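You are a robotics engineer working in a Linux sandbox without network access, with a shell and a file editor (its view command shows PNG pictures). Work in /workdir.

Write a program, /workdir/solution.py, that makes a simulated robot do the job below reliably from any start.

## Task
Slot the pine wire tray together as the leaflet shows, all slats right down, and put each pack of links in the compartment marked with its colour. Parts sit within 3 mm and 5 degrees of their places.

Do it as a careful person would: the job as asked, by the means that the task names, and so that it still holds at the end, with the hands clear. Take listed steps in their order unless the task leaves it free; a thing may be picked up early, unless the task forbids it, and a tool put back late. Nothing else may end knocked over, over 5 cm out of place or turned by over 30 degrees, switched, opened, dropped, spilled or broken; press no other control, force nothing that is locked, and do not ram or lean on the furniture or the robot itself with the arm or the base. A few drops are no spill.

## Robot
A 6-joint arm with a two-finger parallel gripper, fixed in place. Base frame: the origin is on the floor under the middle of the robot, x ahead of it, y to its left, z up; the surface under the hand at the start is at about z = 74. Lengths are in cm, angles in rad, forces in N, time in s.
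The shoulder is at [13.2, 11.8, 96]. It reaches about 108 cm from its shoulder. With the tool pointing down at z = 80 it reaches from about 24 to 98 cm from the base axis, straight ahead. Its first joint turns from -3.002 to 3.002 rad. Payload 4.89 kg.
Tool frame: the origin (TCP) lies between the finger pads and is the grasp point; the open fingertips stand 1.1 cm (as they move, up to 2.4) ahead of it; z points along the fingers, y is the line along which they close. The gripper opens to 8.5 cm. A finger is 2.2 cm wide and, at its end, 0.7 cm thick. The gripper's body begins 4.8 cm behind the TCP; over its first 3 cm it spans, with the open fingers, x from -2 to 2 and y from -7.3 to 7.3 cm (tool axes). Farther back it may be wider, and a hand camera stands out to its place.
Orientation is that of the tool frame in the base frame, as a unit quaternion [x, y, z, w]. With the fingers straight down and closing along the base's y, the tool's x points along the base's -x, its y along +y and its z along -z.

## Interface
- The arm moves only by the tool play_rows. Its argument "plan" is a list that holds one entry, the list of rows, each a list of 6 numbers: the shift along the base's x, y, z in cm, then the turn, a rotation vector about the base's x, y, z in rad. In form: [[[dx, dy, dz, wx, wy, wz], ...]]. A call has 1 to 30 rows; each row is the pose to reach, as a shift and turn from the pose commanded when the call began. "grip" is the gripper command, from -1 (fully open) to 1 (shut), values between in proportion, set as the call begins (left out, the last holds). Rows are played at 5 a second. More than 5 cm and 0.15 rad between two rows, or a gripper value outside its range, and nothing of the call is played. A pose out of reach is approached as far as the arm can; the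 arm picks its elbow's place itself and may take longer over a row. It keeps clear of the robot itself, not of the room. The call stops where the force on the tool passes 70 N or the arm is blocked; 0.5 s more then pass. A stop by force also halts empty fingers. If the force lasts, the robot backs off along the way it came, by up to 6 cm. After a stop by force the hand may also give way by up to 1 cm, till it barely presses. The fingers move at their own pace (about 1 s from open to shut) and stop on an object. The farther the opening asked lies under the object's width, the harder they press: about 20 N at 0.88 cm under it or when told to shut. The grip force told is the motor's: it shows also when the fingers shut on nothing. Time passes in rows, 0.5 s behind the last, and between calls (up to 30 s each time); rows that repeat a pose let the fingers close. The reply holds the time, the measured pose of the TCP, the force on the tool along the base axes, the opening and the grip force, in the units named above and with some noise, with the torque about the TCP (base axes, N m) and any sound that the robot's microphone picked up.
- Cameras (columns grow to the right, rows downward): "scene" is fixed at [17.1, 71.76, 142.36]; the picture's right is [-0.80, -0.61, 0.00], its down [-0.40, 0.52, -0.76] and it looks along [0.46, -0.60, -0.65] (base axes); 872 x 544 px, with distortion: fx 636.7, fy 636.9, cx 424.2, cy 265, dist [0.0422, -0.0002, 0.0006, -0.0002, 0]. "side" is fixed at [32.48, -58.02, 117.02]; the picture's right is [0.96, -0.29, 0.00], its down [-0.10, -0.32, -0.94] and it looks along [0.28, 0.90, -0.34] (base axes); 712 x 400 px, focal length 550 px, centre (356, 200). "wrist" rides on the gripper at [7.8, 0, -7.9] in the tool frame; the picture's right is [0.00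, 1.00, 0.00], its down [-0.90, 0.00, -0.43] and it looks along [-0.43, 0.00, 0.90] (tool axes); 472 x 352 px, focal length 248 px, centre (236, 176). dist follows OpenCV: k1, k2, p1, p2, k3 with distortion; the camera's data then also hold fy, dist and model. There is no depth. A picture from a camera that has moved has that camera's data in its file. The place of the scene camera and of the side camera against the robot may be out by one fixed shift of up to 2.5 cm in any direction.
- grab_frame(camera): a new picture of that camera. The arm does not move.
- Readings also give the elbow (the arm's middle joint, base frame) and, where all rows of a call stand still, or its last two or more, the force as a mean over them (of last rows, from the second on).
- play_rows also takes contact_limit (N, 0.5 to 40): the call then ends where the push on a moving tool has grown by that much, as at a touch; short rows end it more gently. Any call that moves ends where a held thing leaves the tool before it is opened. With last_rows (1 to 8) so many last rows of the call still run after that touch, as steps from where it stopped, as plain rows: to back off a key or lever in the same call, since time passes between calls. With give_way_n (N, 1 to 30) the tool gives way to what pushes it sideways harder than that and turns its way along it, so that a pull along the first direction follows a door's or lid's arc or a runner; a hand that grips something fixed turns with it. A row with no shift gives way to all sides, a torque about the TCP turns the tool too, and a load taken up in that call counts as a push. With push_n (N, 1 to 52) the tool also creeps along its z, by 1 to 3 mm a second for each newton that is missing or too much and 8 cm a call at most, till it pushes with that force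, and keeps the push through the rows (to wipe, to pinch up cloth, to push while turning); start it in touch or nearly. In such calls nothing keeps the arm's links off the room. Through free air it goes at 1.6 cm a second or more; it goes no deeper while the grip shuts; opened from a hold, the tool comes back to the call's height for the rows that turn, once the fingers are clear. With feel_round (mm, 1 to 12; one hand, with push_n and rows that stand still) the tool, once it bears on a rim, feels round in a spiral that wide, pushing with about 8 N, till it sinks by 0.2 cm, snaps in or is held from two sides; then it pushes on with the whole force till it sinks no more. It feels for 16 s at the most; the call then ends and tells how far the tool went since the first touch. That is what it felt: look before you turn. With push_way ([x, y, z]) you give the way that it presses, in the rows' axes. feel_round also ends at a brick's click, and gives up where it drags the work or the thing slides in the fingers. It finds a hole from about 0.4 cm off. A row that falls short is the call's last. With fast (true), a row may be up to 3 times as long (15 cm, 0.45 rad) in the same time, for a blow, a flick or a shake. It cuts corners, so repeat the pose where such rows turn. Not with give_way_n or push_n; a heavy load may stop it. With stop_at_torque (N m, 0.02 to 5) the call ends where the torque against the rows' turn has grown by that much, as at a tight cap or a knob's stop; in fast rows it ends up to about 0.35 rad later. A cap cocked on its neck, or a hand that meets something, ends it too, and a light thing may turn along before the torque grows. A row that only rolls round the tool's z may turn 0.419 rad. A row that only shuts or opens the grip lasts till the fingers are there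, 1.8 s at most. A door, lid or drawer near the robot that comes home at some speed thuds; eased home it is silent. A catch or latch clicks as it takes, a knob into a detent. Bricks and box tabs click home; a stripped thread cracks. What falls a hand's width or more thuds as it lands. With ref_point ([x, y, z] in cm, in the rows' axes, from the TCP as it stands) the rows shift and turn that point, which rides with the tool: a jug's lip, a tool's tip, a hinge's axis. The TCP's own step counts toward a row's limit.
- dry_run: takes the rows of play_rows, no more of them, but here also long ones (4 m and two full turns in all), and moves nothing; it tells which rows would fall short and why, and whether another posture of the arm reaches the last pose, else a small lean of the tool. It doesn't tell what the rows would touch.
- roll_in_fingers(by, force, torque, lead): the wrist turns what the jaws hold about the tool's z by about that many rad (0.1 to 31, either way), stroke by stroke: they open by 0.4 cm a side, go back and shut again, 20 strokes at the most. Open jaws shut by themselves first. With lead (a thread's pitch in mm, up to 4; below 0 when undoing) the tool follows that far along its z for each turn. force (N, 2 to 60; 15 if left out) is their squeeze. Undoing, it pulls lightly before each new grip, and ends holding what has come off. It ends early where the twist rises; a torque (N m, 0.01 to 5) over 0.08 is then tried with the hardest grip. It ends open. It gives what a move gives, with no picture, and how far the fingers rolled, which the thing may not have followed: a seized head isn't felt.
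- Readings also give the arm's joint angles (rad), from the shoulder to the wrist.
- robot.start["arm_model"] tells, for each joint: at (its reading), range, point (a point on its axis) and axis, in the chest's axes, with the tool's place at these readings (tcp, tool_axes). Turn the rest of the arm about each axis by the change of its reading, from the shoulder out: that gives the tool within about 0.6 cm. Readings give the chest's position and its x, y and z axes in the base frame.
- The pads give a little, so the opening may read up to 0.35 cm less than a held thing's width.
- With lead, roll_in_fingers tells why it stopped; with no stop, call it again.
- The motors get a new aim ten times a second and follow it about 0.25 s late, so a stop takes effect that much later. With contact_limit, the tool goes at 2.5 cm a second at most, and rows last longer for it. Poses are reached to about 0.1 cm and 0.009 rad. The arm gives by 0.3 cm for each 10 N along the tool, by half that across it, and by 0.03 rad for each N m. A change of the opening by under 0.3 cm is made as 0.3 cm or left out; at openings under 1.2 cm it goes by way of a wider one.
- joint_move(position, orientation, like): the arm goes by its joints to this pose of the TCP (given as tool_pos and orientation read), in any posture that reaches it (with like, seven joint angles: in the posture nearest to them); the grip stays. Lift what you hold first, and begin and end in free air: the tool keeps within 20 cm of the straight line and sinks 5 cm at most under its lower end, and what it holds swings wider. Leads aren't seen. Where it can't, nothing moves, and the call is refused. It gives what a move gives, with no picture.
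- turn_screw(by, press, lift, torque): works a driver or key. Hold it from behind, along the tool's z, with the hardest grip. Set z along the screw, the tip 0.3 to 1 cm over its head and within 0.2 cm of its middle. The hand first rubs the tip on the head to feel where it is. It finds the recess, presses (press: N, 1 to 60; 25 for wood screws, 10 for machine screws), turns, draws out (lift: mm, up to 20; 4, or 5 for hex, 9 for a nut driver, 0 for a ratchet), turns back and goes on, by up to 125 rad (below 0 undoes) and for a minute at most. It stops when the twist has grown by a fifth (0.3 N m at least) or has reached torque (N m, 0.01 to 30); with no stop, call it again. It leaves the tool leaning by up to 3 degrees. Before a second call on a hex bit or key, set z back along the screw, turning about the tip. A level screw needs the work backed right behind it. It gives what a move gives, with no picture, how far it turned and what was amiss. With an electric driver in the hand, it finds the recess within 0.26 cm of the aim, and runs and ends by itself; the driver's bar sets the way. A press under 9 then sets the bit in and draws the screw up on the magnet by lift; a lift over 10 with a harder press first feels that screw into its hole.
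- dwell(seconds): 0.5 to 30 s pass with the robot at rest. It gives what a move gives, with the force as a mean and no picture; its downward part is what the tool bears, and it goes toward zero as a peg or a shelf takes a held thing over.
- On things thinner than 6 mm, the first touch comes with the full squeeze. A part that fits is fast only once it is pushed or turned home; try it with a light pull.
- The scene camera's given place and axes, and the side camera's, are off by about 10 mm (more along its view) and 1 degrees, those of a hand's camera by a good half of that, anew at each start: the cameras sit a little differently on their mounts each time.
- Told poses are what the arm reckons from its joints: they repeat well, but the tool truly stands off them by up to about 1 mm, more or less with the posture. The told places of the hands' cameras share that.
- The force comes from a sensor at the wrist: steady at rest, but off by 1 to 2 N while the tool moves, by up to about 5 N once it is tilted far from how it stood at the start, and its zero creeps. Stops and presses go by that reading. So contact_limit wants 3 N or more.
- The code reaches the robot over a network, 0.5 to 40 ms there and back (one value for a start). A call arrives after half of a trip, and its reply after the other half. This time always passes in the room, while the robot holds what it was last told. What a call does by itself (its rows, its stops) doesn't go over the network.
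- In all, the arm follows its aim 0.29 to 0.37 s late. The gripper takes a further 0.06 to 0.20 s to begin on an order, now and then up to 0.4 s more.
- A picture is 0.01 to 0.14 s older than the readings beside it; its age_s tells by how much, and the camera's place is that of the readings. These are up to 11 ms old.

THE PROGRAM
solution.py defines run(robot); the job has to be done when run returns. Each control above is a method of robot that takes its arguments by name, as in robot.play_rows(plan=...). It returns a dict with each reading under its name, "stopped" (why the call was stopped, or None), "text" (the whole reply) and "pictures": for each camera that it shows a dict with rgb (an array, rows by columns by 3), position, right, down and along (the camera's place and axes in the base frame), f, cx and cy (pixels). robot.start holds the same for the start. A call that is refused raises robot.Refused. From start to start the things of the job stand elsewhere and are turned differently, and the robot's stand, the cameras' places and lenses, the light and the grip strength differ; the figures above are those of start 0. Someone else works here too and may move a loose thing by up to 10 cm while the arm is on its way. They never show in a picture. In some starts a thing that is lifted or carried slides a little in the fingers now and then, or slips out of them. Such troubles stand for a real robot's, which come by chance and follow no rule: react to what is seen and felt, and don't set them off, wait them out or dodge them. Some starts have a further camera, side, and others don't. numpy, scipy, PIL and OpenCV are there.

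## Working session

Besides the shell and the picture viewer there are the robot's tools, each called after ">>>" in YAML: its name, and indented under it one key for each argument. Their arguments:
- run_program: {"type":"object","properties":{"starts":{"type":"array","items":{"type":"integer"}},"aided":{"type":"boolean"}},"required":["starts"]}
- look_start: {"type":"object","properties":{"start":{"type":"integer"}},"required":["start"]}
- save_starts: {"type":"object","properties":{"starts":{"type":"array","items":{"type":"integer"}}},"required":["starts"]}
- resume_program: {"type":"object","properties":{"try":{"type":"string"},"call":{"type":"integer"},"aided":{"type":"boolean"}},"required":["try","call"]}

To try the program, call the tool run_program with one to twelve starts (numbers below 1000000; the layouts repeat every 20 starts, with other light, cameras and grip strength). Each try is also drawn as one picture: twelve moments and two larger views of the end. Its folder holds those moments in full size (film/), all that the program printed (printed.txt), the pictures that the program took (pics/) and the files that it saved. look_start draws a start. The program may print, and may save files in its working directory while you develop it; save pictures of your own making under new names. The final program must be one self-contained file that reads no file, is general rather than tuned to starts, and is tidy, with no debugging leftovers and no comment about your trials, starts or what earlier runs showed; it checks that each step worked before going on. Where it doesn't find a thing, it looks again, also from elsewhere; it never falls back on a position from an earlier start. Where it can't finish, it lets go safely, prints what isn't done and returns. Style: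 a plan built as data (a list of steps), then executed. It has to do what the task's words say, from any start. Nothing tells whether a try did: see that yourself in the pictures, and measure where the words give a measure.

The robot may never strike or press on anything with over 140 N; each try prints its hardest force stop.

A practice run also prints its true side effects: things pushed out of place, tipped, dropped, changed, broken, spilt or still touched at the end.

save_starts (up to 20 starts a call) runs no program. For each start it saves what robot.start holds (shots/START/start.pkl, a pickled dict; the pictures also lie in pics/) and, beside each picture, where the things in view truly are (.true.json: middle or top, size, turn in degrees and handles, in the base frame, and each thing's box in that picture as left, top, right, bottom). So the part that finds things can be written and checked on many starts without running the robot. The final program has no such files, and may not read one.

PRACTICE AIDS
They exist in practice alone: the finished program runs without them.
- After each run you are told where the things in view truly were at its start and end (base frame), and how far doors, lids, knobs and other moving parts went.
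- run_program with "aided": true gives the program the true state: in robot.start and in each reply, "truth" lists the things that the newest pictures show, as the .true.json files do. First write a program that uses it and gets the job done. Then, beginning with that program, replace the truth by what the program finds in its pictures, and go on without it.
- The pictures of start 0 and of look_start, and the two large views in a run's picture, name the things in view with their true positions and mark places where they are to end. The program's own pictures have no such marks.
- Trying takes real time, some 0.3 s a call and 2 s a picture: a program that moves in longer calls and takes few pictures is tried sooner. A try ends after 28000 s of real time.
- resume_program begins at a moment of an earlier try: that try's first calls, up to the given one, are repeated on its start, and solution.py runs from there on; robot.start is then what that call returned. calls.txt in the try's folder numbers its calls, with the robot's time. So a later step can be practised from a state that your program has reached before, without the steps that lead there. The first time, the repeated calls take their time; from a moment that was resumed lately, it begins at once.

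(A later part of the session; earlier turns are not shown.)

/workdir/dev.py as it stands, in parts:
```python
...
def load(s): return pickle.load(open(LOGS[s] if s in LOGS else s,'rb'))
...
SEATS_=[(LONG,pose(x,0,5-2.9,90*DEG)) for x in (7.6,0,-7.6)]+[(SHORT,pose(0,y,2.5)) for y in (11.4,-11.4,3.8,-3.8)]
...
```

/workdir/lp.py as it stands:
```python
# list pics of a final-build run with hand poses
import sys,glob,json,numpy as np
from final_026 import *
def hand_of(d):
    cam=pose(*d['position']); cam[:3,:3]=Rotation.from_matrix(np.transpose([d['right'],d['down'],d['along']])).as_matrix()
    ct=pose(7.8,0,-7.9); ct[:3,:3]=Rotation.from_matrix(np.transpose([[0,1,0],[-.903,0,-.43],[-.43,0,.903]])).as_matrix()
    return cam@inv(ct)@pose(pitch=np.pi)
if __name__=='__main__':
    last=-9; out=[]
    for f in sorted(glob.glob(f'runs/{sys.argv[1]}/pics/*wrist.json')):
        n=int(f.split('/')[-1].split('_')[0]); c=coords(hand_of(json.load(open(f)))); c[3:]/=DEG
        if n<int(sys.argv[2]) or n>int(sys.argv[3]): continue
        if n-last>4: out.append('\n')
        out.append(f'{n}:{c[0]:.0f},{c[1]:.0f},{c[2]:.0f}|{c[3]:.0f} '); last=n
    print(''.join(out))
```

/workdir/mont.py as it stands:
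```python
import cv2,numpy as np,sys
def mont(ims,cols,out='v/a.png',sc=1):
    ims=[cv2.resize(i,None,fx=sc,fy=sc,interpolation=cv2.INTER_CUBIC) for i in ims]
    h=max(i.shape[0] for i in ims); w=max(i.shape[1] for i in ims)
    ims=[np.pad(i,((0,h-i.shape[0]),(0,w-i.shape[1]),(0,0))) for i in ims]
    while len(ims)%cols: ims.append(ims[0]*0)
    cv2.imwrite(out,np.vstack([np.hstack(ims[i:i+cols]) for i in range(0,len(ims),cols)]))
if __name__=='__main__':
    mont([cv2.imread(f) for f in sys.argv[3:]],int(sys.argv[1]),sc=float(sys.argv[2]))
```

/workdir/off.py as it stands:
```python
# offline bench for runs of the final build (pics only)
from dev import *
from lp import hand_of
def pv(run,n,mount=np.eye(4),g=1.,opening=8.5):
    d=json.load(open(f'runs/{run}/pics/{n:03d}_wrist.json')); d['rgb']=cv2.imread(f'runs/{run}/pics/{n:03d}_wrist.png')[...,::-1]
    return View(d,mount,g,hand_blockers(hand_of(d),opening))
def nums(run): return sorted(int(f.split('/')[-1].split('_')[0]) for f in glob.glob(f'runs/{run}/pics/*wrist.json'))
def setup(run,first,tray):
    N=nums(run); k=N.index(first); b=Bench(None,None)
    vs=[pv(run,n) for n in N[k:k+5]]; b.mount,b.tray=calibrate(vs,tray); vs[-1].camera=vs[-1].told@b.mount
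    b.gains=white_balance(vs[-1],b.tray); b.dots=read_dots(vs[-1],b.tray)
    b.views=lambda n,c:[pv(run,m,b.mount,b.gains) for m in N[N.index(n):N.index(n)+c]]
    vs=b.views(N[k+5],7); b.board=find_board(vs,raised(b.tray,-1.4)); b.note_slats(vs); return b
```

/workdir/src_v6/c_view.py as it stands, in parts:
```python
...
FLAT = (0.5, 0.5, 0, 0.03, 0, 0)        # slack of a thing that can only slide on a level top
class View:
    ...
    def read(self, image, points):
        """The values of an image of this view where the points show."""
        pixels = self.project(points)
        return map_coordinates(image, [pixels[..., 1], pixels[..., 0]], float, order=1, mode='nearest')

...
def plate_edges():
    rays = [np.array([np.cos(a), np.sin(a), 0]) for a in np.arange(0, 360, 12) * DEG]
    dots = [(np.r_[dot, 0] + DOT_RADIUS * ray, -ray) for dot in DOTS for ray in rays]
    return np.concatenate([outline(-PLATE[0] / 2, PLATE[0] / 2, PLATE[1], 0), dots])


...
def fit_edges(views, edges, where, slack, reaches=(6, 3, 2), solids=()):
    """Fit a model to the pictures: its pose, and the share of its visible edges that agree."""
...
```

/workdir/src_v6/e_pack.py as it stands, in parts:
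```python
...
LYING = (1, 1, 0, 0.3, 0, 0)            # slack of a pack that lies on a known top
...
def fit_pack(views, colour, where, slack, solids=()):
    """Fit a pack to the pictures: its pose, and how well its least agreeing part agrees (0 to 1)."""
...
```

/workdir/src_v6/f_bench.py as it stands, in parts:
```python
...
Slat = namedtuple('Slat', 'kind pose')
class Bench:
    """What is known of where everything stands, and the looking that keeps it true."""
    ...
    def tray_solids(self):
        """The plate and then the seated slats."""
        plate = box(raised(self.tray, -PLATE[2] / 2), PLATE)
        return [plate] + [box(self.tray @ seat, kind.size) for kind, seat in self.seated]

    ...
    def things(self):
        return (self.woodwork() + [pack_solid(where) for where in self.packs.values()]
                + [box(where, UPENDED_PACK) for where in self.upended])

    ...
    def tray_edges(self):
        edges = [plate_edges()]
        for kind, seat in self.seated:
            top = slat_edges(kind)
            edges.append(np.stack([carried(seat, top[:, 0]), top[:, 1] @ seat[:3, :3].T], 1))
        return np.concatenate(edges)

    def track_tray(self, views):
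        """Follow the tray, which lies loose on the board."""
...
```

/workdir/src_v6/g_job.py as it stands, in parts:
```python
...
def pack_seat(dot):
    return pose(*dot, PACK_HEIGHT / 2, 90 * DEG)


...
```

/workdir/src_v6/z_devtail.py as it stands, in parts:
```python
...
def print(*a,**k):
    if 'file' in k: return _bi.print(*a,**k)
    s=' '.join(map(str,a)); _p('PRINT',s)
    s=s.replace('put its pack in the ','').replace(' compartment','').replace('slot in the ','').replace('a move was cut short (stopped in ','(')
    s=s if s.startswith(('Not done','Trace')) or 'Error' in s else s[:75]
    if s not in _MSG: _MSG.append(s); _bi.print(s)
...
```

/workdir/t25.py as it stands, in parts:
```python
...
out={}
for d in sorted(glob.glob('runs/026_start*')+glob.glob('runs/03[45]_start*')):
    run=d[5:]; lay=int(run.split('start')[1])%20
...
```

>>> run_program:
  starts: [1099,1116,1135,1146,1167,1183,1200,1228,1245,1272,1294,1302]

```text
start 1099: the program ran to its end; ended at 1495 s after 755 calls; force stops 0; side effects: none; picture: runs/037_start1099/film.png
truly, at the start (base frame, cm): long notched slat middle [64.5, 36.0, 77.9], turned 0.0 degrees; long notched slat middle [64.5, 40.5, 77.9], turned 0.0 degrees; long notched slat middle [64.5, 45.0, 77.9], turned 0.0 degrees; short notched slat middle [64.5, -2.0, 77.5], turned -90.0 degrees; short notched slat middle [64.5, -6.0, 77.5], turned -90.0 degrees; short notched slat middle [64.5, -10.0, 77.5], turned -90.0 degrees; short notched slat middle [64.5, -14.0, 77.5], turned -90.0 degrees; red link pack middle [52.5, 13.5, 76.1], turned 0.0 degrees; blue link pack middle [51.2, 28.0, 76.1], turned 107.0 degrees; black link pack middle [46.8, 19.2, 75.8], turned -143.0 degrees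; green link pack middle [52.7, 2.5, 76.1], turned -12.0 degrees; white link pack middle [45.0, 26.4, 75.1], turned 80.0 degrees; yellow link pack middle [52.5, 8.5, 76.1], turned 0.0 degrees
truly, at the end (base frame, cm): long notched slat middle [60.5, 16.0, 78.5], turned -90.0 degrees; long notched slat middle [75.7, 16.0, 78.5], turned 90.0 degrees; long notched slat middle [68.1, 16.0, 78.5], turned 90.0 degrees; short notched slat middle [68.1, 27.4, 78.9], turned -90.0 degrees; short notched slat middle [68.1, 4.6, 78.9], turned -90.0 degrees; short notched slat middle [68.1, 19.8, 78.9], turned -90.0 degrees; short notched slat middle [68.1, 12.2, 78.9], turned -90.0 degrees; red link pack middle [71.9, 23.7, 77.5], turned -90.0 degrees; blue link pack middle [71.9, 16.0, 77.5], turned 90.0 degrees; black link pack middle [71.9, 8.5, 77.5], turned 90.0 degrees; green link pack middle [64.4, 23.7, 77.5], turned -90.0 degrees; white link pack middle [64.4, 16.0, 77.5], turned 90.0 degrees; yellow link pack middle [64.3, 8.5, 77.5], turned -90.0 degrees; tray kit board middle [64.5, 16.0, 75.3], turned -90.0 degrees; grooved pine floor middle [68.1, 16.0, 75.7], turned -90.0 degrees
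slot in the far long slat: a move was cut short (stopped in row 15: the held thing left the tool; the commanded pose is now the measured one)
slot in the far long slat: a move was cut short (stopped in row 22: the held thing left the tool; the commanded pose is now the measured one)
put its pack in the far left compartment: a move was cut short (stopped in row 5: the held thing left the tool; the commanded pose is now the measured one)
put its pack in the far left compartment: the red pack has moved
put its pack in the far right compartment: a move was cut short (stopped in row 5: the held thing left the tool; the commanded pose is now the measured one)
put its pack in the far right compartment: a move was cut short (stopped in row 5: the held thing left the tool; the commanded pose is now the measured one)
The tray is slotted together and stocked.

start 1116: the program ran to its end; ended at 826 s after 429 calls; force stops 0; side effects: none; picture: runs/037_start1116/film.png
truly, at the start (base frame, cm): long notched slat middle [84.5, 41.0, 77.9], turned 0.0 degrees; long notched slat middle [84.5, 45.5, 77.9], turned 0.0 degrees; long notched slat middle [84.5, 50.0, 77.9], turned 0.0 degrees; short notched slat middle [84.5, 3.0, 77.5], turned -90.0 degrees; short notched slat middle [84.5, -1.0, 77.5], turned -90.0 degrees; short notched slat middle [84.5, -5.0, 77.5], turned -90.0 degrees; short notched slat middle [84.5, -9.0, 77.5], turned -90.0 degrees; red link pack middle [72.5, 18.5, 76.1], turned 0.0 degrees; blue link pack middle [68.1, 33.0, 76.1], turned -177.0 degrees; black link pack middle [72.5, 23.5, 76.1], turned 0.0 degrees; green link pack middle [72.5, 8.5, 76.1], turned 0.0 degrees; white link pack middle [72.5, 28.5, 76.1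], turned 0.0 degrees; yellow link pack middle [66.8, 13.3, 75.8], turned -25.0 degrees
truly, at the end (base frame, cm): long notched slat middle [95.6, 20.9, 78.5], turned 90.0 degrees; long notched slat middle [88.0, 21.0, 78.5], turned 90.0 degrees; long notched slat middle [80.5, 21.0, 78.5], turned -90.0 degrees; short notched slat middle [88.1, 32.3, 78.9], turned -90.0 degrees; short notched slat middle [88.0, 9.5, 78.9], turned -90.0 degrees; short notched slat middle [88.1, 24.7, 78.9], turned -90.0 degrees; short notched slat middle [88.1, 17.1, 78.9], turned -90.0 degrees; red link pack middle [91.9, 28.5, 77.5], turned 90.0 degrees; blue link pack middle [91.9, 20.8, 77.5], turned -90.0 degrees; black link pack middle [92.0, 13.4, 77.5], turned -90.0 degrees; green link pack middle [84.2, 28.5, 77.5], turned -90.0 degrees; white link pack middle [84.2, 21.0, 77.5], turned -90.0 degrees; yellow link pack middle [84.3, 13.3, 77.5], turned -90.0 degrees; tray kit board middle [84.5, 21.0, 75.3], turned -90.0 degrees; grooved pine floor middle [88.0, 21.0, 75.7], turned -90.0 degrees
The tray is slotted together and stocked.

start 1135: the program ran to its end; ended at 893 s after 460 calls; force stops 0; side effects: none; picture: runs/037_start1135/film.png
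truly, at the start (base frame, cm): long notched slat middle [64.5, 31.0, 77.9], turned 0.0 degrees; long notched slat middle [64.5, 35.5, 77.9], turned 0.0 degrees; long notched slat middle [64.5, 40.0, 77.9], turned 0.0 degrees; short notched slat middle [64.5, -7.0, 77.5], turned -90.0 degrees; short notched slat middle [64.5, -11.0, 77.5], turned -90.0 degrees; short notched slat middle [64.5, -15.0, 77.5], turned -90.0 degrees; short notched slat middle [64.5, -19.0, 77.5], turned -90.0 degrees; red link pack middle [52.5, 8.5, 76.1], turned 0.0 degrees; blue link pack middle [46.4, 26.4, 75.7], turned 45.0 degrees; black link pack middle [52.5, 13.5, 76.1], turned 0.0 degrees; green link pack middle [52.5, -1.5, 76.1], turned 0.0 degrees; white link pack middle [45.8, 18.2, 75.1], turned 107.0 degrees; yellow link pack middle [52.5, 3.5, 76.1], turned 0.0 degrees; tray kit board middle [64.5, 11.0, 75.3], turned -90.0 degrees; grooved pine floor middle [68.0, 11.0, 75.7], turned -90.0 degrees
truly, at the end (base frame, cm): long notched slat middle [75.8, 11.1, 78.5], turned -90.0 degrees; long notched slat middle [68.2, 11.0, 78.5], turned 90.0 degrees; long notched slat middle [60.6, 11.0, 78.5], turned -90.0 degrees; short notched slat middle [68.2, 22.5, 78.9], turned -90.0 degrees; short notched slat middle [68.2, -0.4, 78.9], turned -90.0 degrees; short notched slat middle [68.2, 14.9, 78.9], turned -90.0 degrees; short notched slat middle [68.2, 7.3, 78.9], turned -90.0 degrees; red link pack middle [72.1, 18.7, 77.5], turned 90.0 degrees; blue link pack middle [72.1, 11.2, 77.5], turned -90.0 degrees; black link pack middle [72.1, 3.5, 77.5], turned 90.0 degrees; green link pack middle [64.4, 18.7, 77.5], turned -90.0 degrees; white link pack middle [64.4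, 11.0, 77.5], turned 90.0 degrees; yellow link pack middle [64.4, 3.5, 77.5], turned -90.0 degrees; tray kit board middle [64.5, 11.0, 75.3], turned -90.0 degrees; grooved pine floor middle [68.2, 11.0, 75.7], turned -90.0 degrees
The tray is slotted together and stocked.

start 1146: the program ran to its end; ended at 849 s after 457 calls; force stops 0; side effects: none; picture: runs/037_start1146/film.png
truly, at the start (base frame, cm): long notched slat middle [69.5, 31.0, 77.9], turned 0.0 degrees; long notched slat middle [69.5, 35.5, 77.9], turned 0.0 degrees; long notched slat middle [69.5, 40.0, 77.9], turned 0.0 degrees; short notched slat middle [69.5, -7.0, 77.5], turned -90.0 degrees; short notched slat middle [69.5, -11.0, 77.5], turned -90.0 degrees; short notched slat middle [69.5, -15.0, 77.5], turned -90.0 degrees; short notched slat middle [69.5, -19.0, 77.5], turned -90.0 degrees; red link pack middle [57.5, 8.5, 76.1], turned 0.0 degrees; blue link pack middle [56.3, 27.0, 76.1], turned 13.0 degrees; black link pack middle [50.4, 11.1, 75.1], turned -90.0 degrees; green link pack middle [50.7, -1.0, 75.1], turned -71.0 degrees; white link pack middle [50.7, 18.4, 75.6], turned 3.0 degrees; yellow link pack middle [57.5, 3.5, 76.1], turned 0.0 degrees
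truly, at the end (base frame, cm): long notched slat middle [80.6, 11.0, 78.5], turned 90.0 degrees; long notched slat middle [73.0, 11.0, 78.5], turned 90.0 degrees; long notched slat middle [65.4, 11.0, 78.5], turned -90.0 degrees; short notched slat middle [73.0, 22.4, 78.9], turned -90.0 degrees; short notched slat middle [73.0, -0.4, 78.9], turned -90.0 degrees; short notched slat middle [73.0, 14.8, 78.9], turned -90.0 degrees; short notched slat middle [73.0, 7.2, 78.9], turned -90.0 degrees; red link pack middle [76.8, 18.6, 77.5], turned 90.0 degrees; blue link pack middle [76.8, 11.0, 77.5], turned 90.0 degrees; black link pack middle [76.9, 3.4, 77.5], turned -90.0 degrees; green link pack middle [69.3, 18.6, 77.5], turned -90.0 degrees; white link pack middle [69.3, 11.0, 77.5], turned -90.0 degrees; yellow link pack middle [69.2, 3.4, 77.5], turned -89.0 degrees; tray kit board middle [69.5, 11.0, 75.3], turned -90.0 degrees; grooved pine floor middle [73.0, 11.0, 75.7], turned -90.0 degrees
The tray is slotted together and stocked.

start 1167: the program ran to its end; ended at 1348 s after 649 calls; force stops 0; side effects: none; picture: runs/037_start1167/film.png
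truly, at the start (base frame, cm): long notched slat middle [69.5, 46.0, 77.9], turned 0.0 degrees; long notched slat middle [69.5, 50.5, 77.9], turned 0.0 degrees; long notched slat middle [69.5, 55.0, 77.9], turned 0.0 degrees; short notched slat middle [69.5, 8.0, 77.5], turned -90.0 degrees; short notched slat middle [69.5, 4.0, 77.5], turned -90.0 degrees; short notched slat middle [69.5, 0.0, 77.5], turned -90.0 degrees; short notched slat middle [69.5, -4.0, 77.5], turned -90.0 degrees; red link pack middle [57.5, 23.5, 76.1], turned 0.0 degrees; blue link pack middle [51.3, 40.5, 75.7], turned -151.0 degrees; black link pack middle [57.5, 28.5, 76.1], turned 0.0 degrees; green link pack middle [52.3, 14.0, 75.9], turned -163.0 degrees; white link pack middle [57.5, 33.5, 76.1], turned 0.0 degrees; yellow link pack middle [50.0, 20.1, 75.1], turned 89.0 degrees
truly, at the end (base frame, cm): long notched slat middle [65.5, 26.0, 78.5], turned 90.0 degrees; long notched slat middle [80.7, 26.0, 78.5], turned 90.0 degrees; long notched slat middle [73.1, 26.0, 78.5], turned -90.0 degrees; short notched slat middle [73.1, 37.4, 78.9], turned -90.0 degrees; short notched slat middle [73.1, 14.6, 78.9], turned -90.0 degrees; short notched slat middle [73.1, 29.8, 78.9], turned -90.0 degrees; short notched slat middle [73.1, 22.2, 78.9], turned -90.0 degrees; red link pack middle [76.9, 33.6, 77.5], turned 90.0 degrees; blue link pack middle [76.9, 25.9, 77.5], turned 90.0 degrees; black link pack middle [77.0, 18.4, 77.5], turned 90.0 degrees; green link pack middle [69.4, 33.6, 77.5], turned 90.0 degrees; white link pack middle [69.3, 26.0, 77.5], turned -90.0 degrees; yellow link pack middle [69.3, 18.4, 77.5], turned 90.0 degrees; tray kit board middle [69.5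, 26.0, 75.3], turned -90.0 degrees; grooved pine floor middle [73.1, 26.0, 75.7], turned -90.0 degrees
slot in the far long slat: a move was cut short (stopped in row 22: the held thing left the tool; the commanded pose is now the measured one)
slot in the far long slat: a move was cut short (stopped in row 3: the force on the tool changed by as much as was asked; the commanded pose now lies on the row's line, as far along as the tool got)
slot in the far long slat: the fingers did not close on it as they should
The tray is slotted together and stocked.

start 1183: the program ran to its end; ended at 809 s after 425 calls; force stops 0; side effects: none; picture: runs/037_start1183/film.png
truly, at the start (base frame, cm): long notched slat middle [69.5, 41.0, 77.9], turned 0.0 degrees; long notched slat middle [69.5, 45.5, 77.9], turned 0.0 degrees; long notched slat middle [69.5, 50.0, 77.9], turned 0.0 degrees; short notched slat middle [69.5, 3.0, 77.5], turned -90.0 degrees; short notched slat middle [69.5, -1.0, 77.5], turned -90.0 degrees; short notched slat middle [69.5, -5.0, 77.5], turned -90.0 degrees; short notched slat middle [69.5, -9.0, 77.5], turned -90.0 degrees; red link pack middle [57.5, 18.5, 76.1], turned 0.0 degrees; blue link pack middle [51.4, 33.9, 75.7], turned 154.0 degrees; black link pack middle [57.5, 23.5, 76.1], turned 0.0 degrees; green link pack middle [57.5, 8.5, 76.1], turned 0.0 degrees; white link pack middle [57.5, 28.5, 76.1], turned 0.0 degrees; yellow link pack middle [57.5, 13.5, 76.1], turned 0.0 degrees; tray kit board middle [69.5, 21.0, 75.3], turned -90.0 degrees; grooved pine floor middle [73.0, 21.0, 75.7], turned -90.0 degrees
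truly, at the end (base frame, cm): long notched slat middle [80.7, 21.0, 78.5], turned 90.0 degrees; long notched slat middle [73.0, 21.0, 78.5], turned -90.0 degrees; long notched slat middle [65.5, 21.0, 78.5], turned 90.0 degrees; short notched slat middle [73.0, 32.4, 78.9], turned -90.0 degrees; short notched slat middle [73.0, 9.6, 78.9], turned -90.0 degrees; short notched slat middle [73.0, 24.8, 78.9], turned -90.0 degrees; short notched slat middle [73.0, 17.2, 78.9], turned -90.0 degrees; red link pack middle [77.0, 28.5, 77.5], turned 90.0 degrees; blue link pack middle [76.9, 20.9, 77.5], turned 90.0 degrees; black link pack middle [76.9, 13.3, 77.5], turned -90.0 degrees; green link pack middle [69.4, 28.6, 77.5], turned -90.0 degrees; white link pack middle [69.3, 20.9, 77.5], turned -89.0 degrees; yellow link pack middle [69.3, 13.4, 77.5], turned -89.0 degrees; tray kit board middle [69.5, 21.0, 75.3], turned -90.0 degrees; grooved pine floor middle [73.0, 21.0, 75.7], turned -90.0 degrees
The tray is slotted together and stocked.

start 1200: the program ran to its end; ended at 2009 s after 1025 calls; force stops 0; side effects: none; picture: runs/037_start1200/film.png
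truly, at the start (base frame, cm): long notched slat middle [64.5, 41.0, 77.9], turned 0.0 degrees; long notched slat middle [64.5, 45.5, 77.9], turned 0.0 degrees; long notched slat middle [64.5, 50.0, 77.9], turned 0.0 degrees; short notched slat middle [64.5, 3.0, 77.5], turned -90.0 degrees; short notched slat middle [64.5, -1.0, 77.5], turned -90.0 degrees; short notched slat middle [64.5, -5.0, 77.5], turned -90.0 degrees; short notched slat middle [64.5, -9.0, 77.5], turned -90.0 degrees; red link pack middle [52.5, 18.5, 76.1], turned 0.0 degrees; blue link pack middle [46.6, 30.6, 75.1], turned 89.0 degrees; black link pack middle [45.1, 23.2, 75.1], turned 71.0 degrees; green link pack middle [52.5, 8.5, 76.1], turned 0.0 degrees; white link pack middle [52.5, 28.5, 76.1], turned 0.0 degrees; yellow link pack middle [52.5, 13.5, 76.1], turned 0.0 degrees; grooved pine floor middle [68.0, 21.0, 75.7], turned -90.0 degrees; tray kit board middle [64.5, 21.0, 75.3], turned -90.0 degrees; wire tray leaflet middle [96.1, 10.8, 87.3], turned -99.0 degrees
truly, at the end (base frame, cm): long notched slat middle [75.8, 21.1, 78.5], turned 90.0 degrees; long notched slat middle [68.2, 21.0, 78.5], turned -90.0 degrees; long notched slat middle [60.6, 21.0, 78.5], turned 90.0 degrees; short notched slat middle [68.2, 32.4, 78.9], turned -90.0 degrees; short notched slat middle [68.2, 9.6, 78.9], turned -90.0 degrees; short notched slat middle [68.2, 17.2, 78.9], turned -90.0 degrees; short notched slat middle [68.2, 24.8, 78.9], turned -90.0 degrees; red link pack middle [72.1, 28.6, 77.5], turned -90.0 degrees; blue link pack middle [71.9, 21.1, 77.5], turned -89.0 degrees; black link pack middle [72.0, 13.4, 77.5], turned 90.0 degrees; green link pack middle [64.3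, 28.7, 77.5], turned -90.0 degrees; white link pack middle [64.4, 21.0, 77.5], turned -89.0 degrees; yellow link pack middle [64.5, 13.4, 77.5], turned 90.0 degrees; tray kit board middle [64.5, 21.0, 75.3], turned -90.0 degrees; grooved pine floor middle [68.2, 21.0, 75.7], turned -90.0 degrees
slot in the left inner short slat: a move was cut short (stopped in row 17: the held thing left the tool; the commanded pose is now the measured one)
slot in the right inner short slat: a move was cut short (stopped in row 17: the held thing left the tool; the commanded pose is now the measured one)
put its pack in the far left compartment: a move was cut short (stopped in row 7: the held thing left the tool; the commanded pose is now the measured one)
put its pack in the far left compartment: the red pack does not lie on its dot
put its pack in the far left compartment: the red pack does not lie on its dot
put its pack in the far left compartment: the red pack does not lie on its dot
put its pack in the far left compartment: the red pack does not lie on its dot
put its pack in the far left compartment: the red pack does not lie on its dot
put its pack in the far left compartment: the red pack does not lie on its dot
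put its pack in the far left compartment: the red pack does not lie on its dot
The tray is slotted together and stocked.

start 1228: the program ran to its end; ended at 886 s after 456 calls; force stops 0; side effects: none; picture: runs/037_start1228/film.png
truly, at the start (base frame, cm): long notched slat middle [84.5, 46.0, 77.9], turned 0.0 degrees; long notched slat middle [84.5, 50.5, 77.9], turned 0.0 degrees; long notched slat middle [84.5, 55.0, 77.9], turned 0.0 degrees; short notched slat middle [84.5, 8.0, 77.5], turned -90.0 degrees; short notched slat middle [84.5, 4.0, 77.5], turned -90.0 degrees; short notched slat middle [84.5, 0.0, 77.5], turned -90.0 degrees; short notched slat middle [84.5, -4.0, 77.5], turned -90.0 degrees; red link pack middle [72.5, 23.5, 76.1], turned 0.0 degrees; blue link pack middle [70.5, 41.1, 76.1], turned 75.0 degrees; black link pack middle [72.5, 28.5, 76.1], turned 0.0 degrees; green link pack middle [72.5, 13.5, 76.1], turned 0.0 degrees; white link pack middle [72.5, 33.5, 76.1], turned 0.0 degrees; yellow link pack middle [65.1, 20.3, 75.1], turned -106.0 degrees
truly, at the end (base frame, cm): long notched slat middle [95.7, 26.1, 78.5], turned 90.0 degrees; long notched slat middle [88.1, 26.1, 78.5], turned -90.0 degrees; long notched slat middle [80.5, 26.1, 78.5], turned 90.0 degrees; short notched slat middle [88.1, 37.5, 78.9], turned -90.0 degrees; short notched slat middle [88.1, 14.7, 78.9], turned -90.0 degrees; short notched slat middle [88.1, 29.9, 78.9], turned -90.0 degrees; short notched slat middle [88.1, 22.3, 78.9], turned -90.0 degrees; red link pack middle [92.0, 33.8, 77.5], turned 90.0 degrees; blue link pack middle [92.0, 26.1, 77.5], turned 90.0 degrees; black link pack middle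 [91.9, 18.5, 77.5], turned -90.0 degrees; green link pack middle [84.3, 33.6, 77.5], turned -90.0 degrees; white link pack middle [84.3, 26.1, 77.5], turned -90.0 degrees; yellow link pack middle [84.3, 18.5, 77.5], turned -90.0 degrees; tray kit board middle [84.5, 26.0, 75.3], turned -90.0 degrees; grooved pine floor middle [88.0, 26.0, 75.7], turned -90.0 degrees
The tray is slotted together and stocked.

start 1245: the program ran to its end; ended at 910 s after 464 calls; force stops 0; side effects: none; picture: runs/037_start1245/film.png
truly, at the start (base frame, cm): long notched slat middle [79.5, 31.0, 77.9], turned 0.0 degrees; long notched slat middle [79.5, 35.5, 77.9], turned 0.0 degrees; long notched slat middle [79.5, 40.0, 77.9], turned 0.0 degrees; short notched slat middle [79.5, -7.0, 77.5], turned -90.0 degrees; short notched slat middle [79.5, -11.0, 77.5], turned -90.0 degrees; short notched slat middle [79.5, -15.0, 77.5], turned -90.0 degrees; short notched slat middle [79.5, -19.0, 77.5], turned -90.0 degrees; red link pack middle [67.5, 8.5, 76.1], turned 0.0 degrees; blue link pack middle [66.6, 26.8, 76.1], turned -173.0 degrees; black link pack middle [60.5, 11.2, 75.1], turned 112.0 degrees; green link pack middle [65.5, -1.5, 76.1], turned -154.0 degrees; white link pack middle [68.8, 16.3, 76.1], turned 58.0 degrees; yellow link pack middle [67.5, 3.5, 76.1], turned 0.0 degrees
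truly, at the end (base frame, cm): long notched slat middle [90.7, 11.0, 78.5], turned 90.0 degrees; long notched slat middle [83.1, 11.0, 78.5], turned -90.0 degrees; long notched slat middle [75.5, 11.0, 78.5], turned 90.0 degrees; short notched slat middle [83.1, 22.4, 78.9], turned -90.0 degrees; short notched slat middle [83.1, -0.4, 78.9], turned -90.0 degrees; short notched slat middle [83.1, 7.2, 78.9], turned -90.0 degrees; short notched slat middle [83.1, 14.8, 78.9], turned -90.0 degrees; red link pack middle [87.0, 18.6, 77.5], turned 90.0 degrees; blue link pack middle [86.8, 11.1, 77.5], turned -90.0 degrees; black link pack middle [86.8, 3.4, 77.5], turned 90.0 degrees; green link pack middle [79.4, 18.6, 77.5], turned -91.0 degrees; white link pack middle [79.3, 11.0, 77.5], turned 89.0 degrees; yellow link pack middle [79.4, 3.4, 77.5], turned 89.0 degrees; tray kit board middle [79.5, 11.0, 75.3], turned -90.0 degrees; grooved pine floor middle [83.0, 11.0, 75.7], turned -90.0 degrees
slot in the left inner short slat: the short slat has slid in the fingers
The tray is slotted together and stocked.

start 1272: the program ran to its end; ended at 864 s after 454 calls; force stops 0; side effects: none; picture: runs/037_start1272/film.png
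truly, at the start (base frame, cm): long notched slat middle [79.5, 41.0, 77.9], turned 0.0 degrees; long notched slat middle [79.5, 45.5, 77.9], turned 0.0 degrees; long notched slat middle [79.5, 50.0, 77.9], turned 0.0 degrees; short notched slat middle [79.5, 3.0, 77.5], turned -90.0 degrees; short notched slat middle [79.5, -1.0, 77.5], turned -90.0 degrees; short notched slat middle [79.5, -5.0, 77.5], turned -90.0 degrees; short notched slat middle [79.5, -9.0, 77.5], turned -90.0 degrees; red link pack middle [67.5, 18.5, 76.1], turned 0.0 degrees; blue link pack middle [61.2, 35.2, 75.1], turned 100.0 degrees; black link pack middle [61.0, 25.0, 75.1], turned -84.0 degrees; green link pack middle [67.5, 8.5, 76.1], turned 0.0 degrees; white link pack middle [67.5, 28.5, 76.1], turned 0.0 degrees; yellow link pack middle [67.5, 13.5, 76.1], turned 0.0 degrees
truly, at the end (base frame, cm): long notched slat middle [90.7, 21.0, 78.5], turned 90.0 degrees; long notched slat middle [83.1, 21.0, 78.5], turned -90.0 degrees; long notched slat middle [75.5, 21.0, 78.5], turned 90.0 degrees; short notched slat middle [83.1, 32.4, 78.9], turned -90.0 degrees; short notched slat middle [83.1, 9.6, 78.9], turned -90.0 degrees; short notched slat middle [83.1, 24.8, 78.9], turned -90.0 degrees; short notched slat middle [83.1, 17.2, 78.9], turned -90.0 degrees; red link pack middle [87.0, 28.6, 77.5], turned 89.0 degrees; blue link pack middle [87.0, 21.0, 77.5], turned 90.0 degrees; black link pack middle [87.1, 13.4, 77.5], turned 89.0 degrees; green link pack middle [79.3, 28.6, 77.5], turned -91.0 degrees; white link pack middle [79.3, 21.0, 77.5], turned -91.0 degrees; yellow link pack middle [79.3, 13.4, 77.5], turned 89.0 degrees; tray kit board middle [79.5,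 21.0, 75.3], turned -90.0 degrees; grooved pine floor middle [83.0, 21.0, 75.7], turned -90.0 degrees; wire tray leaflet middle [107.7, 7.4, 87.3], turned -89.0 degrees
The tray is slotted together and stocked.

start 1294: the program ran to its end; ended at 1082 s after 535 calls; force stops 0; side effects: none; picture: runs/037_start1294/film.png
truly, at the start (base frame, cm): long notched slat middle [69.5, 36.0, 77.9], turned 0.0 degrees; long notched slat middle [69.5, 40.5, 77.9], turned 0.0 degrees; long notched slat middle [69.5, 45.0, 77.9], turned 0.0 degrees; short notched slat middle [69.5, -2.0, 77.5], turned -90.0 degrees; short notched slat middle [69.5, -6.0, 77.5], turned -90.0 degrees; short notched slat middle [69.5, -10.0, 77.5], turned -90.0 degrees; short notched slat middle [69.5, -14.0, 77.5], turned -90.0 degrees; red link pack middle [50.7, 14.7, 75.1], turned -105.0 degrees; blue link pack middle [57.5, 28.5, 76.1], turned 0.0 degrees; black link pack middle [58.7, 17.4, 76.1], turned 155.0 degrees; green link pack middle [56.6, 2.3, 76.1], turned -120.0 degrees; white link pack middle [57.5, 23.5, 76.1], turned 0.0 degrees; yellow link pack middle [57.5, 8.5, 76.1], turned 0.0 degrees; tray kit board middle [69.5, 16.0, 75.3], turned -90.0 degrees; grooved pine floor middle [73.0, 16.0, 75.7], turned -90.0 degrees
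truly, at the end (base frame, cm): long notched slat middle [80.7, 16.1, 78.5], turned -90.0 degrees; long notched slat middle [73.1, 16.1, 78.5], turned -90.0 degrees; long notched slat middle [65.5, 16.1, 78.5], turned 90.0 degrees; short notched slat middle [73.1, 27.5, 78.9], turned -90.0 degrees; short notched slat middle [73.1, 12.3, 78.9], turned 90.0 degrees; short notched slat middle [73.1, 4.7, 78.9], turned -90.0 degrees; short notched slat middle [73.1, 19.9, 78.9], turned -90.0 degrees; red link pack middle [76.8, 23.7, 77.5], turned 90.0 degrees; blue link pack middle [76.9, 16.0, 77.5], turned -90.0 degrees; black link pack middle [76.9, 8.5, 77.5], turned 90.0 degrees; green link pack middle [69.3, 23.7, 77.5], turned -90.0 degrees; white link pack middle [69.3, 16.1, 77.5], turned -90.0 degrees; yellow link pack middle [69.3, 8.6, 77.5], turned -90.0 degrees; tray kit board middle [69.5, 16.0, 75.3], turned -90.0 degrees; grooved pine floor middle [73.1, 16.0, 75.7], turned -90.0 degrees
slot in the right end short slat: a move was cut short (stopped in row 5: the held thing left the tool; the commanded pose is now the measured one)
The tray is slotted together and stocked.

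start 1302: the program ran to its end; ended at 1033 s after 527 calls; force stops 0; side effects: none; picture: runs/037_start1302/film.png
truly, at the start (base frame, cm): long notched slat middle [74.5, 51.0, 77.9], turned 0.0 degrees; long notched slat middle [74.5, 55.5, 77.9], turned 0.0 degrees; long notched slat middle [74.5, 60.0, 77.9], turned 0.0 degrees; short notched slat middle [74.5, 13.0, 77.5], turned -90.0 degrees; short notched slat middle [74.5, 9.0, 77.5], turned -90.0 degrees; short notched slat middle [74.5, 5.0, 77.5], turned -90.0 degrees; short notched slat middle [74.5, 1.0, 77.5], turned -90.0 degrees; red link pack middle [62.5, 28.5, 76.1], turned 0.0 degrees; blue link pack middle [63.2, 45.6, 76.1], turned 129.0 degrees; black link pack middle [55.6, 35.4, 75.1], turned -91.0 degrees; green link pack middle [62.5, 18.5, 76.1], turned 0.0 degrees; white link pack middle [62.5, 38.5, 76.1], turned 0.0 degrees; yellow link pack middle [62.5, 23.5, 76.1], turned 0.0 degrees; tray kit board middle [74.5, 31.0, 75.3], turned -90.0 degrees; grooved pine floor middle [78.0, 31.0, 75.7], turned -90.0 degrees
truly, at the end (base frame, cm): long notched slat middle [85.7, 31.0, 78.5], turned -90.0 degrees; long notched slat middle [78.1, 31.0, 78.5], turned -90.0 degrees; long notched slat middle [70.5, 31.0, 78.5], turned -90.0 degrees; short notched slat middle [78.1, 42.4, 78.9], turned -90.0 degrees; short notched slat middle [78.1, 19.6, 78.9], turned 90.0 degrees; short notched slat middle [78.1, 34.8, 78.9], turned -90.0 degrees; short notched slat middle [78.1, 27.2, 78.9], turned -90.0 degrees; red link pack middle [81.8, 38.6, 77.5], turned -90.0 degrees; blue link pack middle [81.9, 31.0, 77.5], turned 90.0 degrees; black link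 pack middle [81.9, 23.4, 77.5], turned 90.0 degrees; green link pack middle [74.3, 38.6, 77.5], turned -89.0 degrees; white link pack middle [74.3, 31.0, 77.5], turned -90.0 degrees; yellow link pack middle [74.3, 23.4, 77.5], turned -89.0 degrees; tray kit board middle [74.5, 31.0, 75.3], turned -90.0 degrees; grooved pine floor middle [78.1, 31.0, 75.7], turned -90.0 degrees
slot in the right end short slat: a move was cut short (stopped in row 5: the held thing left the tool; the commanded pose is now the measured one)
slot in the right end short slat: the short slat has slid in the fingers
put its pack in the near left compartment: a move was cut short (stopped in row 4: the held thing left the tool; the commanded pose is now the measured one)
The tray is slotted together and stocked.
```

```bash
cd /workdir; python lp.py 037_start1200 395 520 | cut -c1-150; python lp.py 037_start1200 770 860 | cut -c1-150
```

```text
399:59,12,88|-11 401:61,22,88|-11 
411:59,12,88|-11 413:61,22,88|-12 
422:59,12,88|-12 425:61,22,88|-12 
435:72,25,100|-0 437:65,17,100|-1 439:62,-3,100|-0 441:50,4,100|-0 443:50,21,100|-0 445:50,38,100|-0 447:62,45,100|-0 450:60,10,88|-12 452:62,19,88|-1
461:59,12,88|-11 463:61,22,88|-11 
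473:59,12,88|-11 475:61,22,88|-11 
484:59,12,88|-11 486:61,22,88|-11 
496:59,12,88|-11 498:61,22,88|-11 
508:72,25,100|0 510:65,17,100|0 512:62,-3,100|0 514:50,4,100|0 516:50,21,100|0 518:50,38,100|0 520:62,45,100|0 

773:59,12,88|-10 776:61,22,88|-10 
785:59,12,88|-10 787:61,22,88|-10 
797:72,25,100|0 799:65,17,100|0 801:62,-3,100|0 803:50,4,100|0 805:50,21,100|0 807:50,38,100|0 809:62,45,100|0 811:60,10,88|-11 813:62,20,88|-11 
823:59,12,88|-11 825:61,22,88|-11 
834:59,12,88|-10 836:61,22,88|-10 
845:59,12,88|-10 847:61,22,88|-10 
857:59,12,88|-11 859:61,22,88|-11 
```

```bash
cd /workdir; sed -i "s/glob.glob('runs\/026_start\*')+glob.glob('runs\/03\[45\]_start\*')/glob.glob('runs\/037_start*')/; s/'P.pkl'/'P37.pkl'/" t25.py; python t25.py >/dev/null; cat > t29.py <<'E'
from off import *
D=pickle.load(open('P37.pkl','rb'))
for run,r in D.items():
    b=Bench(None,None); b.tray,b.board,b.dots=r['tray'],r['board'],r['dots']; b.seated=[Slat(*s) for s in SEATS_]
    b.packs={c:b.tray@pack_seat(d) for c,d in b.dots.items()}
    vs={c:pv(run,r['inplace'][c][0],r['mount'],r['gains']) for c in b.dots if r['inplace'][c]}; V=list(vs.values())
    b.track_tray(V); E=b.tray_edges(); n=len(plate_edges())
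    P,a=fit_edges(V,E[:n],b.tray,FLAT,(4,2),b.things()); S,a2=fit_edges(V,E[n:],b.tray,FLAT,(4,2),b.things())
    off=[(fit_pack([v],c,b.packs[c],LYING,b.tray_solids())[0]-P@pack_seat(b.dots[c]))[0,3] for c,v in vs.items()]
    print(run[9:],'slats-plate',(S-P)[:2,3],'both-plate',(b.tray-P)[:2,3],round(a,2),round(a2,2),'pack x',np.array(off))
print(list(vs))
E
python t29.py
```

```text
1099 slats-plate [ 0.04 -0.02] both-plate [ 0.03 -0.02] 0.79 0.89 pack x [0.03 0.11 0.16 0.07 0.06 0.15]
1116 slats-plate [ 0.01 -0.06] both-plate [ 0.   -0.06] 0.81 0.92 pack x [ 0.09  0.11  0.04  0.03  0.18 -0.02]
1135 slats-plate [0.01 0.  ] both-plate [0.01 0.  ] 0.78 0.82 pack x [0.11 0.04 0.04 0.08 0.15 0.03]
1146 slats-plate [-0.04 -0.03] both-plate [-0.03 -0.03] 0.75 0.8 pack x [-0.02 -0.07  0.05 -0.05  0.05  0.03]
1167 slats-plate [-0.   -0.03] both-plate [ 0.   -0.03] 0.73 0.95 pack x [ 0.02 -0.01  0.07  0.04  0.14  0.02]
1183 slats-plate [-0.01 -0.02] both-plate [-0.01 -0.02] 0.79 0.91 pack x [ 0.07  0.05  0.14 -0.04 -0.01  0.07]
1200 slats-plate [0.02 0.03] both-plate [0.01 0.03] 0.75 0.8 pack x [ 0.1   0.07 -0.05 -0.07  0.01 -0.01]
1228 slats-plate [0.02 0.02] both-plate [0.02 0.02] 0.75 0.78 pack x [0.09 0.1  0.03 0.12 0.11 0.13]
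1245 slats-plate [ 0.04 -0.01] both-plate [ 0.03 -0.01] 0.78 0.79 pack x [ 0.13  0.17  0.17 -0.01  0.02  0.11]
1272 slats-plate [ 0.02 -0.05] both-plate [ 0.02 -0.05] 0.79 0.81 pack x [0.12 0.1  0.02 0.12 0.22 0.09]
1294 slats-plate [0.02 0.05] both-plate [0.02 0.05] 0.62 0.9 pack x [-0.03  0.    0.08  0.06  0.03  0.1 ]
1302 slats-plate [0.02 0.03] both-plate [0.02 0.03] 0.74 0.75 pack x [-0.02  0.06  0.04 -0.    0.06  0.04]
['red', 'yellow', 'green', 'blue', 'black', 'white']
```

```bash
cd /workdir; python lp.py 037_start1200 365 398 | cut -c1-250; python lp.py 037_start1200 860 925 | cut -c1-250; P=runs/037_start1200/pics; python mont.py 3 0.9 $P/399_wrist.png $P/401_wrist.png $P/859_wrist.png
```

```text
365:62,-3,100|0 367:50,4,100|0 369:50,21,100|0 371:50,38,100|0 374:62,45,100|0 376:60,10,88|-12 378:62,19,88|-12 
388:59,12,88|-11 390:61,22,88|-11 

869:42,24,87|-90 871:52,24,87|-90 874:47,30,82|-2 
894:83,-3,88|0 896:83,7,88|0 899:77,2,83|0 
910:72,21,86|-89 
920:72,14,89|-89 923:52,27,87|70 925:43,31,87|70 
```

View /workdir/v/a.png

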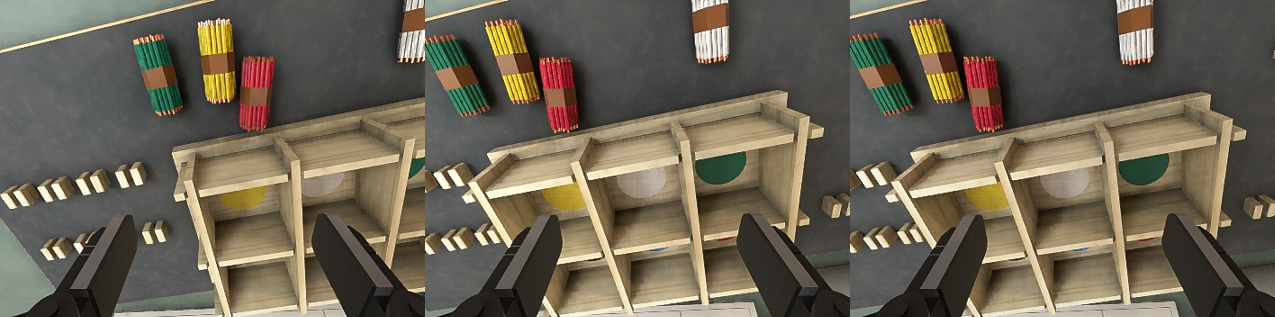

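```bash
cd /workdir; python - <<'E'
import re,glob
for f in sorted(glob.glob('runs/0*_start*/out.txt')):
    t=open(f).read()
    for m in re.finditer(r'>> drag_pack <([^|]*)\|(\S+)[^>]*> <([^|]*)\|.*?= locate_pack <([^|]*)\|(\S+)',t,re.S):
        print(f[5:18],m.groups())
E
cat exp2.py | head -40
```

```text
# deliberate offsets at the slot
_offs=iter([(0.2,0,0),(0.0,0.3,0),(0.15,-0.2,0.8),(0.2,0,0),(0,0.25,0),(-0.3,0.1,0),(0.15,-0.15,1.0)])
_gs=Job.gauge_slat
def _g(self,kind,seat):
    _gs(self,kind,seat); o=next(_offs,(0,0,0)); _p('OFFSET',o)
    self.load=self.load._replace(held=self.load.held@pose(o[0],o[1],0,o[2]*DEG))
Job.gauge_slat=_g
```

```bash
cd /workdir; grep -c "drag" runs/0*/out.txt | grep -v ":0"; grep -l "'push': 3" runs/0*/out.txt; for f in $(grep -l "'push': 3" runs/0*/out.txt | tail -3); do grep -B5 -A5 -m1 "'push': 3" $f | grep "TRUTH\|push" | cut -c1-140; done; sed -n 378,392p runs/037_start1200/calls.txt
```

```text
runs/024_start205/out.txt
runs/025_start205/out.txt
      #319 t=1127.3 <79.66 3.49 80.96|0.5 -0.0 0.3> F[0.0, 0.1, 4.2] M[0.02, 0.1, -0.04] w0.0 {'push': 3} 
      #166 t=804.3 <88.96 11.03 80.95|0.2 -0.0 0.2> F[-0.8, 0.0, 2.3] M[-0.01, -0.05, -0.01] w0.0 {'push': 3} 
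378 717.3 s play_rows
379 718.8 s play_rows
380 721.1 s play_rows
381 722.8 s play_rows
382 727.2 s play_rows
383 729.0 s play_rows
384 730.2 s play_rows
385 731.9 s play_rows
386 735.1 s play_rows
387 735.1 s grab_frame
388 736.7 s play_rows
389 736.7 s grab_frame
390 739.0 s play_rows
391 739.0 s grab_frame
392 740.8 s play_rows
```

```bash
cd /workdir; for f in runs/024_start205/out.txt runs/025_start205/out.txt; do grep "'push': 3\|= locate_pack" $f | grep -B1 -A1 "'push': 3" | cut -c1-75 | head -8; echo; done
```

```text
   = locate_pack black <81.35 3.50 77.44|-89.3 0.0 0.0>
      #319 t=1127.3 <79.66 3.49 80.96|0.5 -0.0 0.3> F[0.0, 0.1, 4.2] M[0.02
   = locate_pack black <79.49 3.50 77.44|-89.9 0.0 0.0>
--
   = locate_pack white <81.35 10.97 77.44|-89.0 0.0 0.0>
      #531 t=1510.7 <79.71 10.94 80.97|0.9 0.0 -0.1> F[1.7, -0.3, 4.0] M[0.
   = locate_pack white <79.63 10.97 77.44|-89.4 0.0 0.0>

   = locate_pack blue <66.25 28.42 76.03|8.2 0.0 0.0>
      #166 t=804.3 <88.96 11.03 80.95|0.2 -0.0 0.2> F[-0.8, 0.0, 2.3] M[-0.
   = locate_pack blue <88.84 10.96 77.44|-89.5 0.0 0.0>
      #252 t=926.8 <86.83 10.97 80.96|0.5 -0.1 0.3> F[1.7, 1.2, 3.1] M[-0.0
   = locate_pack blue <86.85 10.92 77.44|-89.1 0.0 0.0>
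--
   = locate_pack green <65.44 -1.56 76.03|26.1 0.0 0.0>
      #370 t=1134.9 <79.23 20.48 80.95|85.1 -0.2 0.0> F[0.2, -1.7, 3.9] M[-
```

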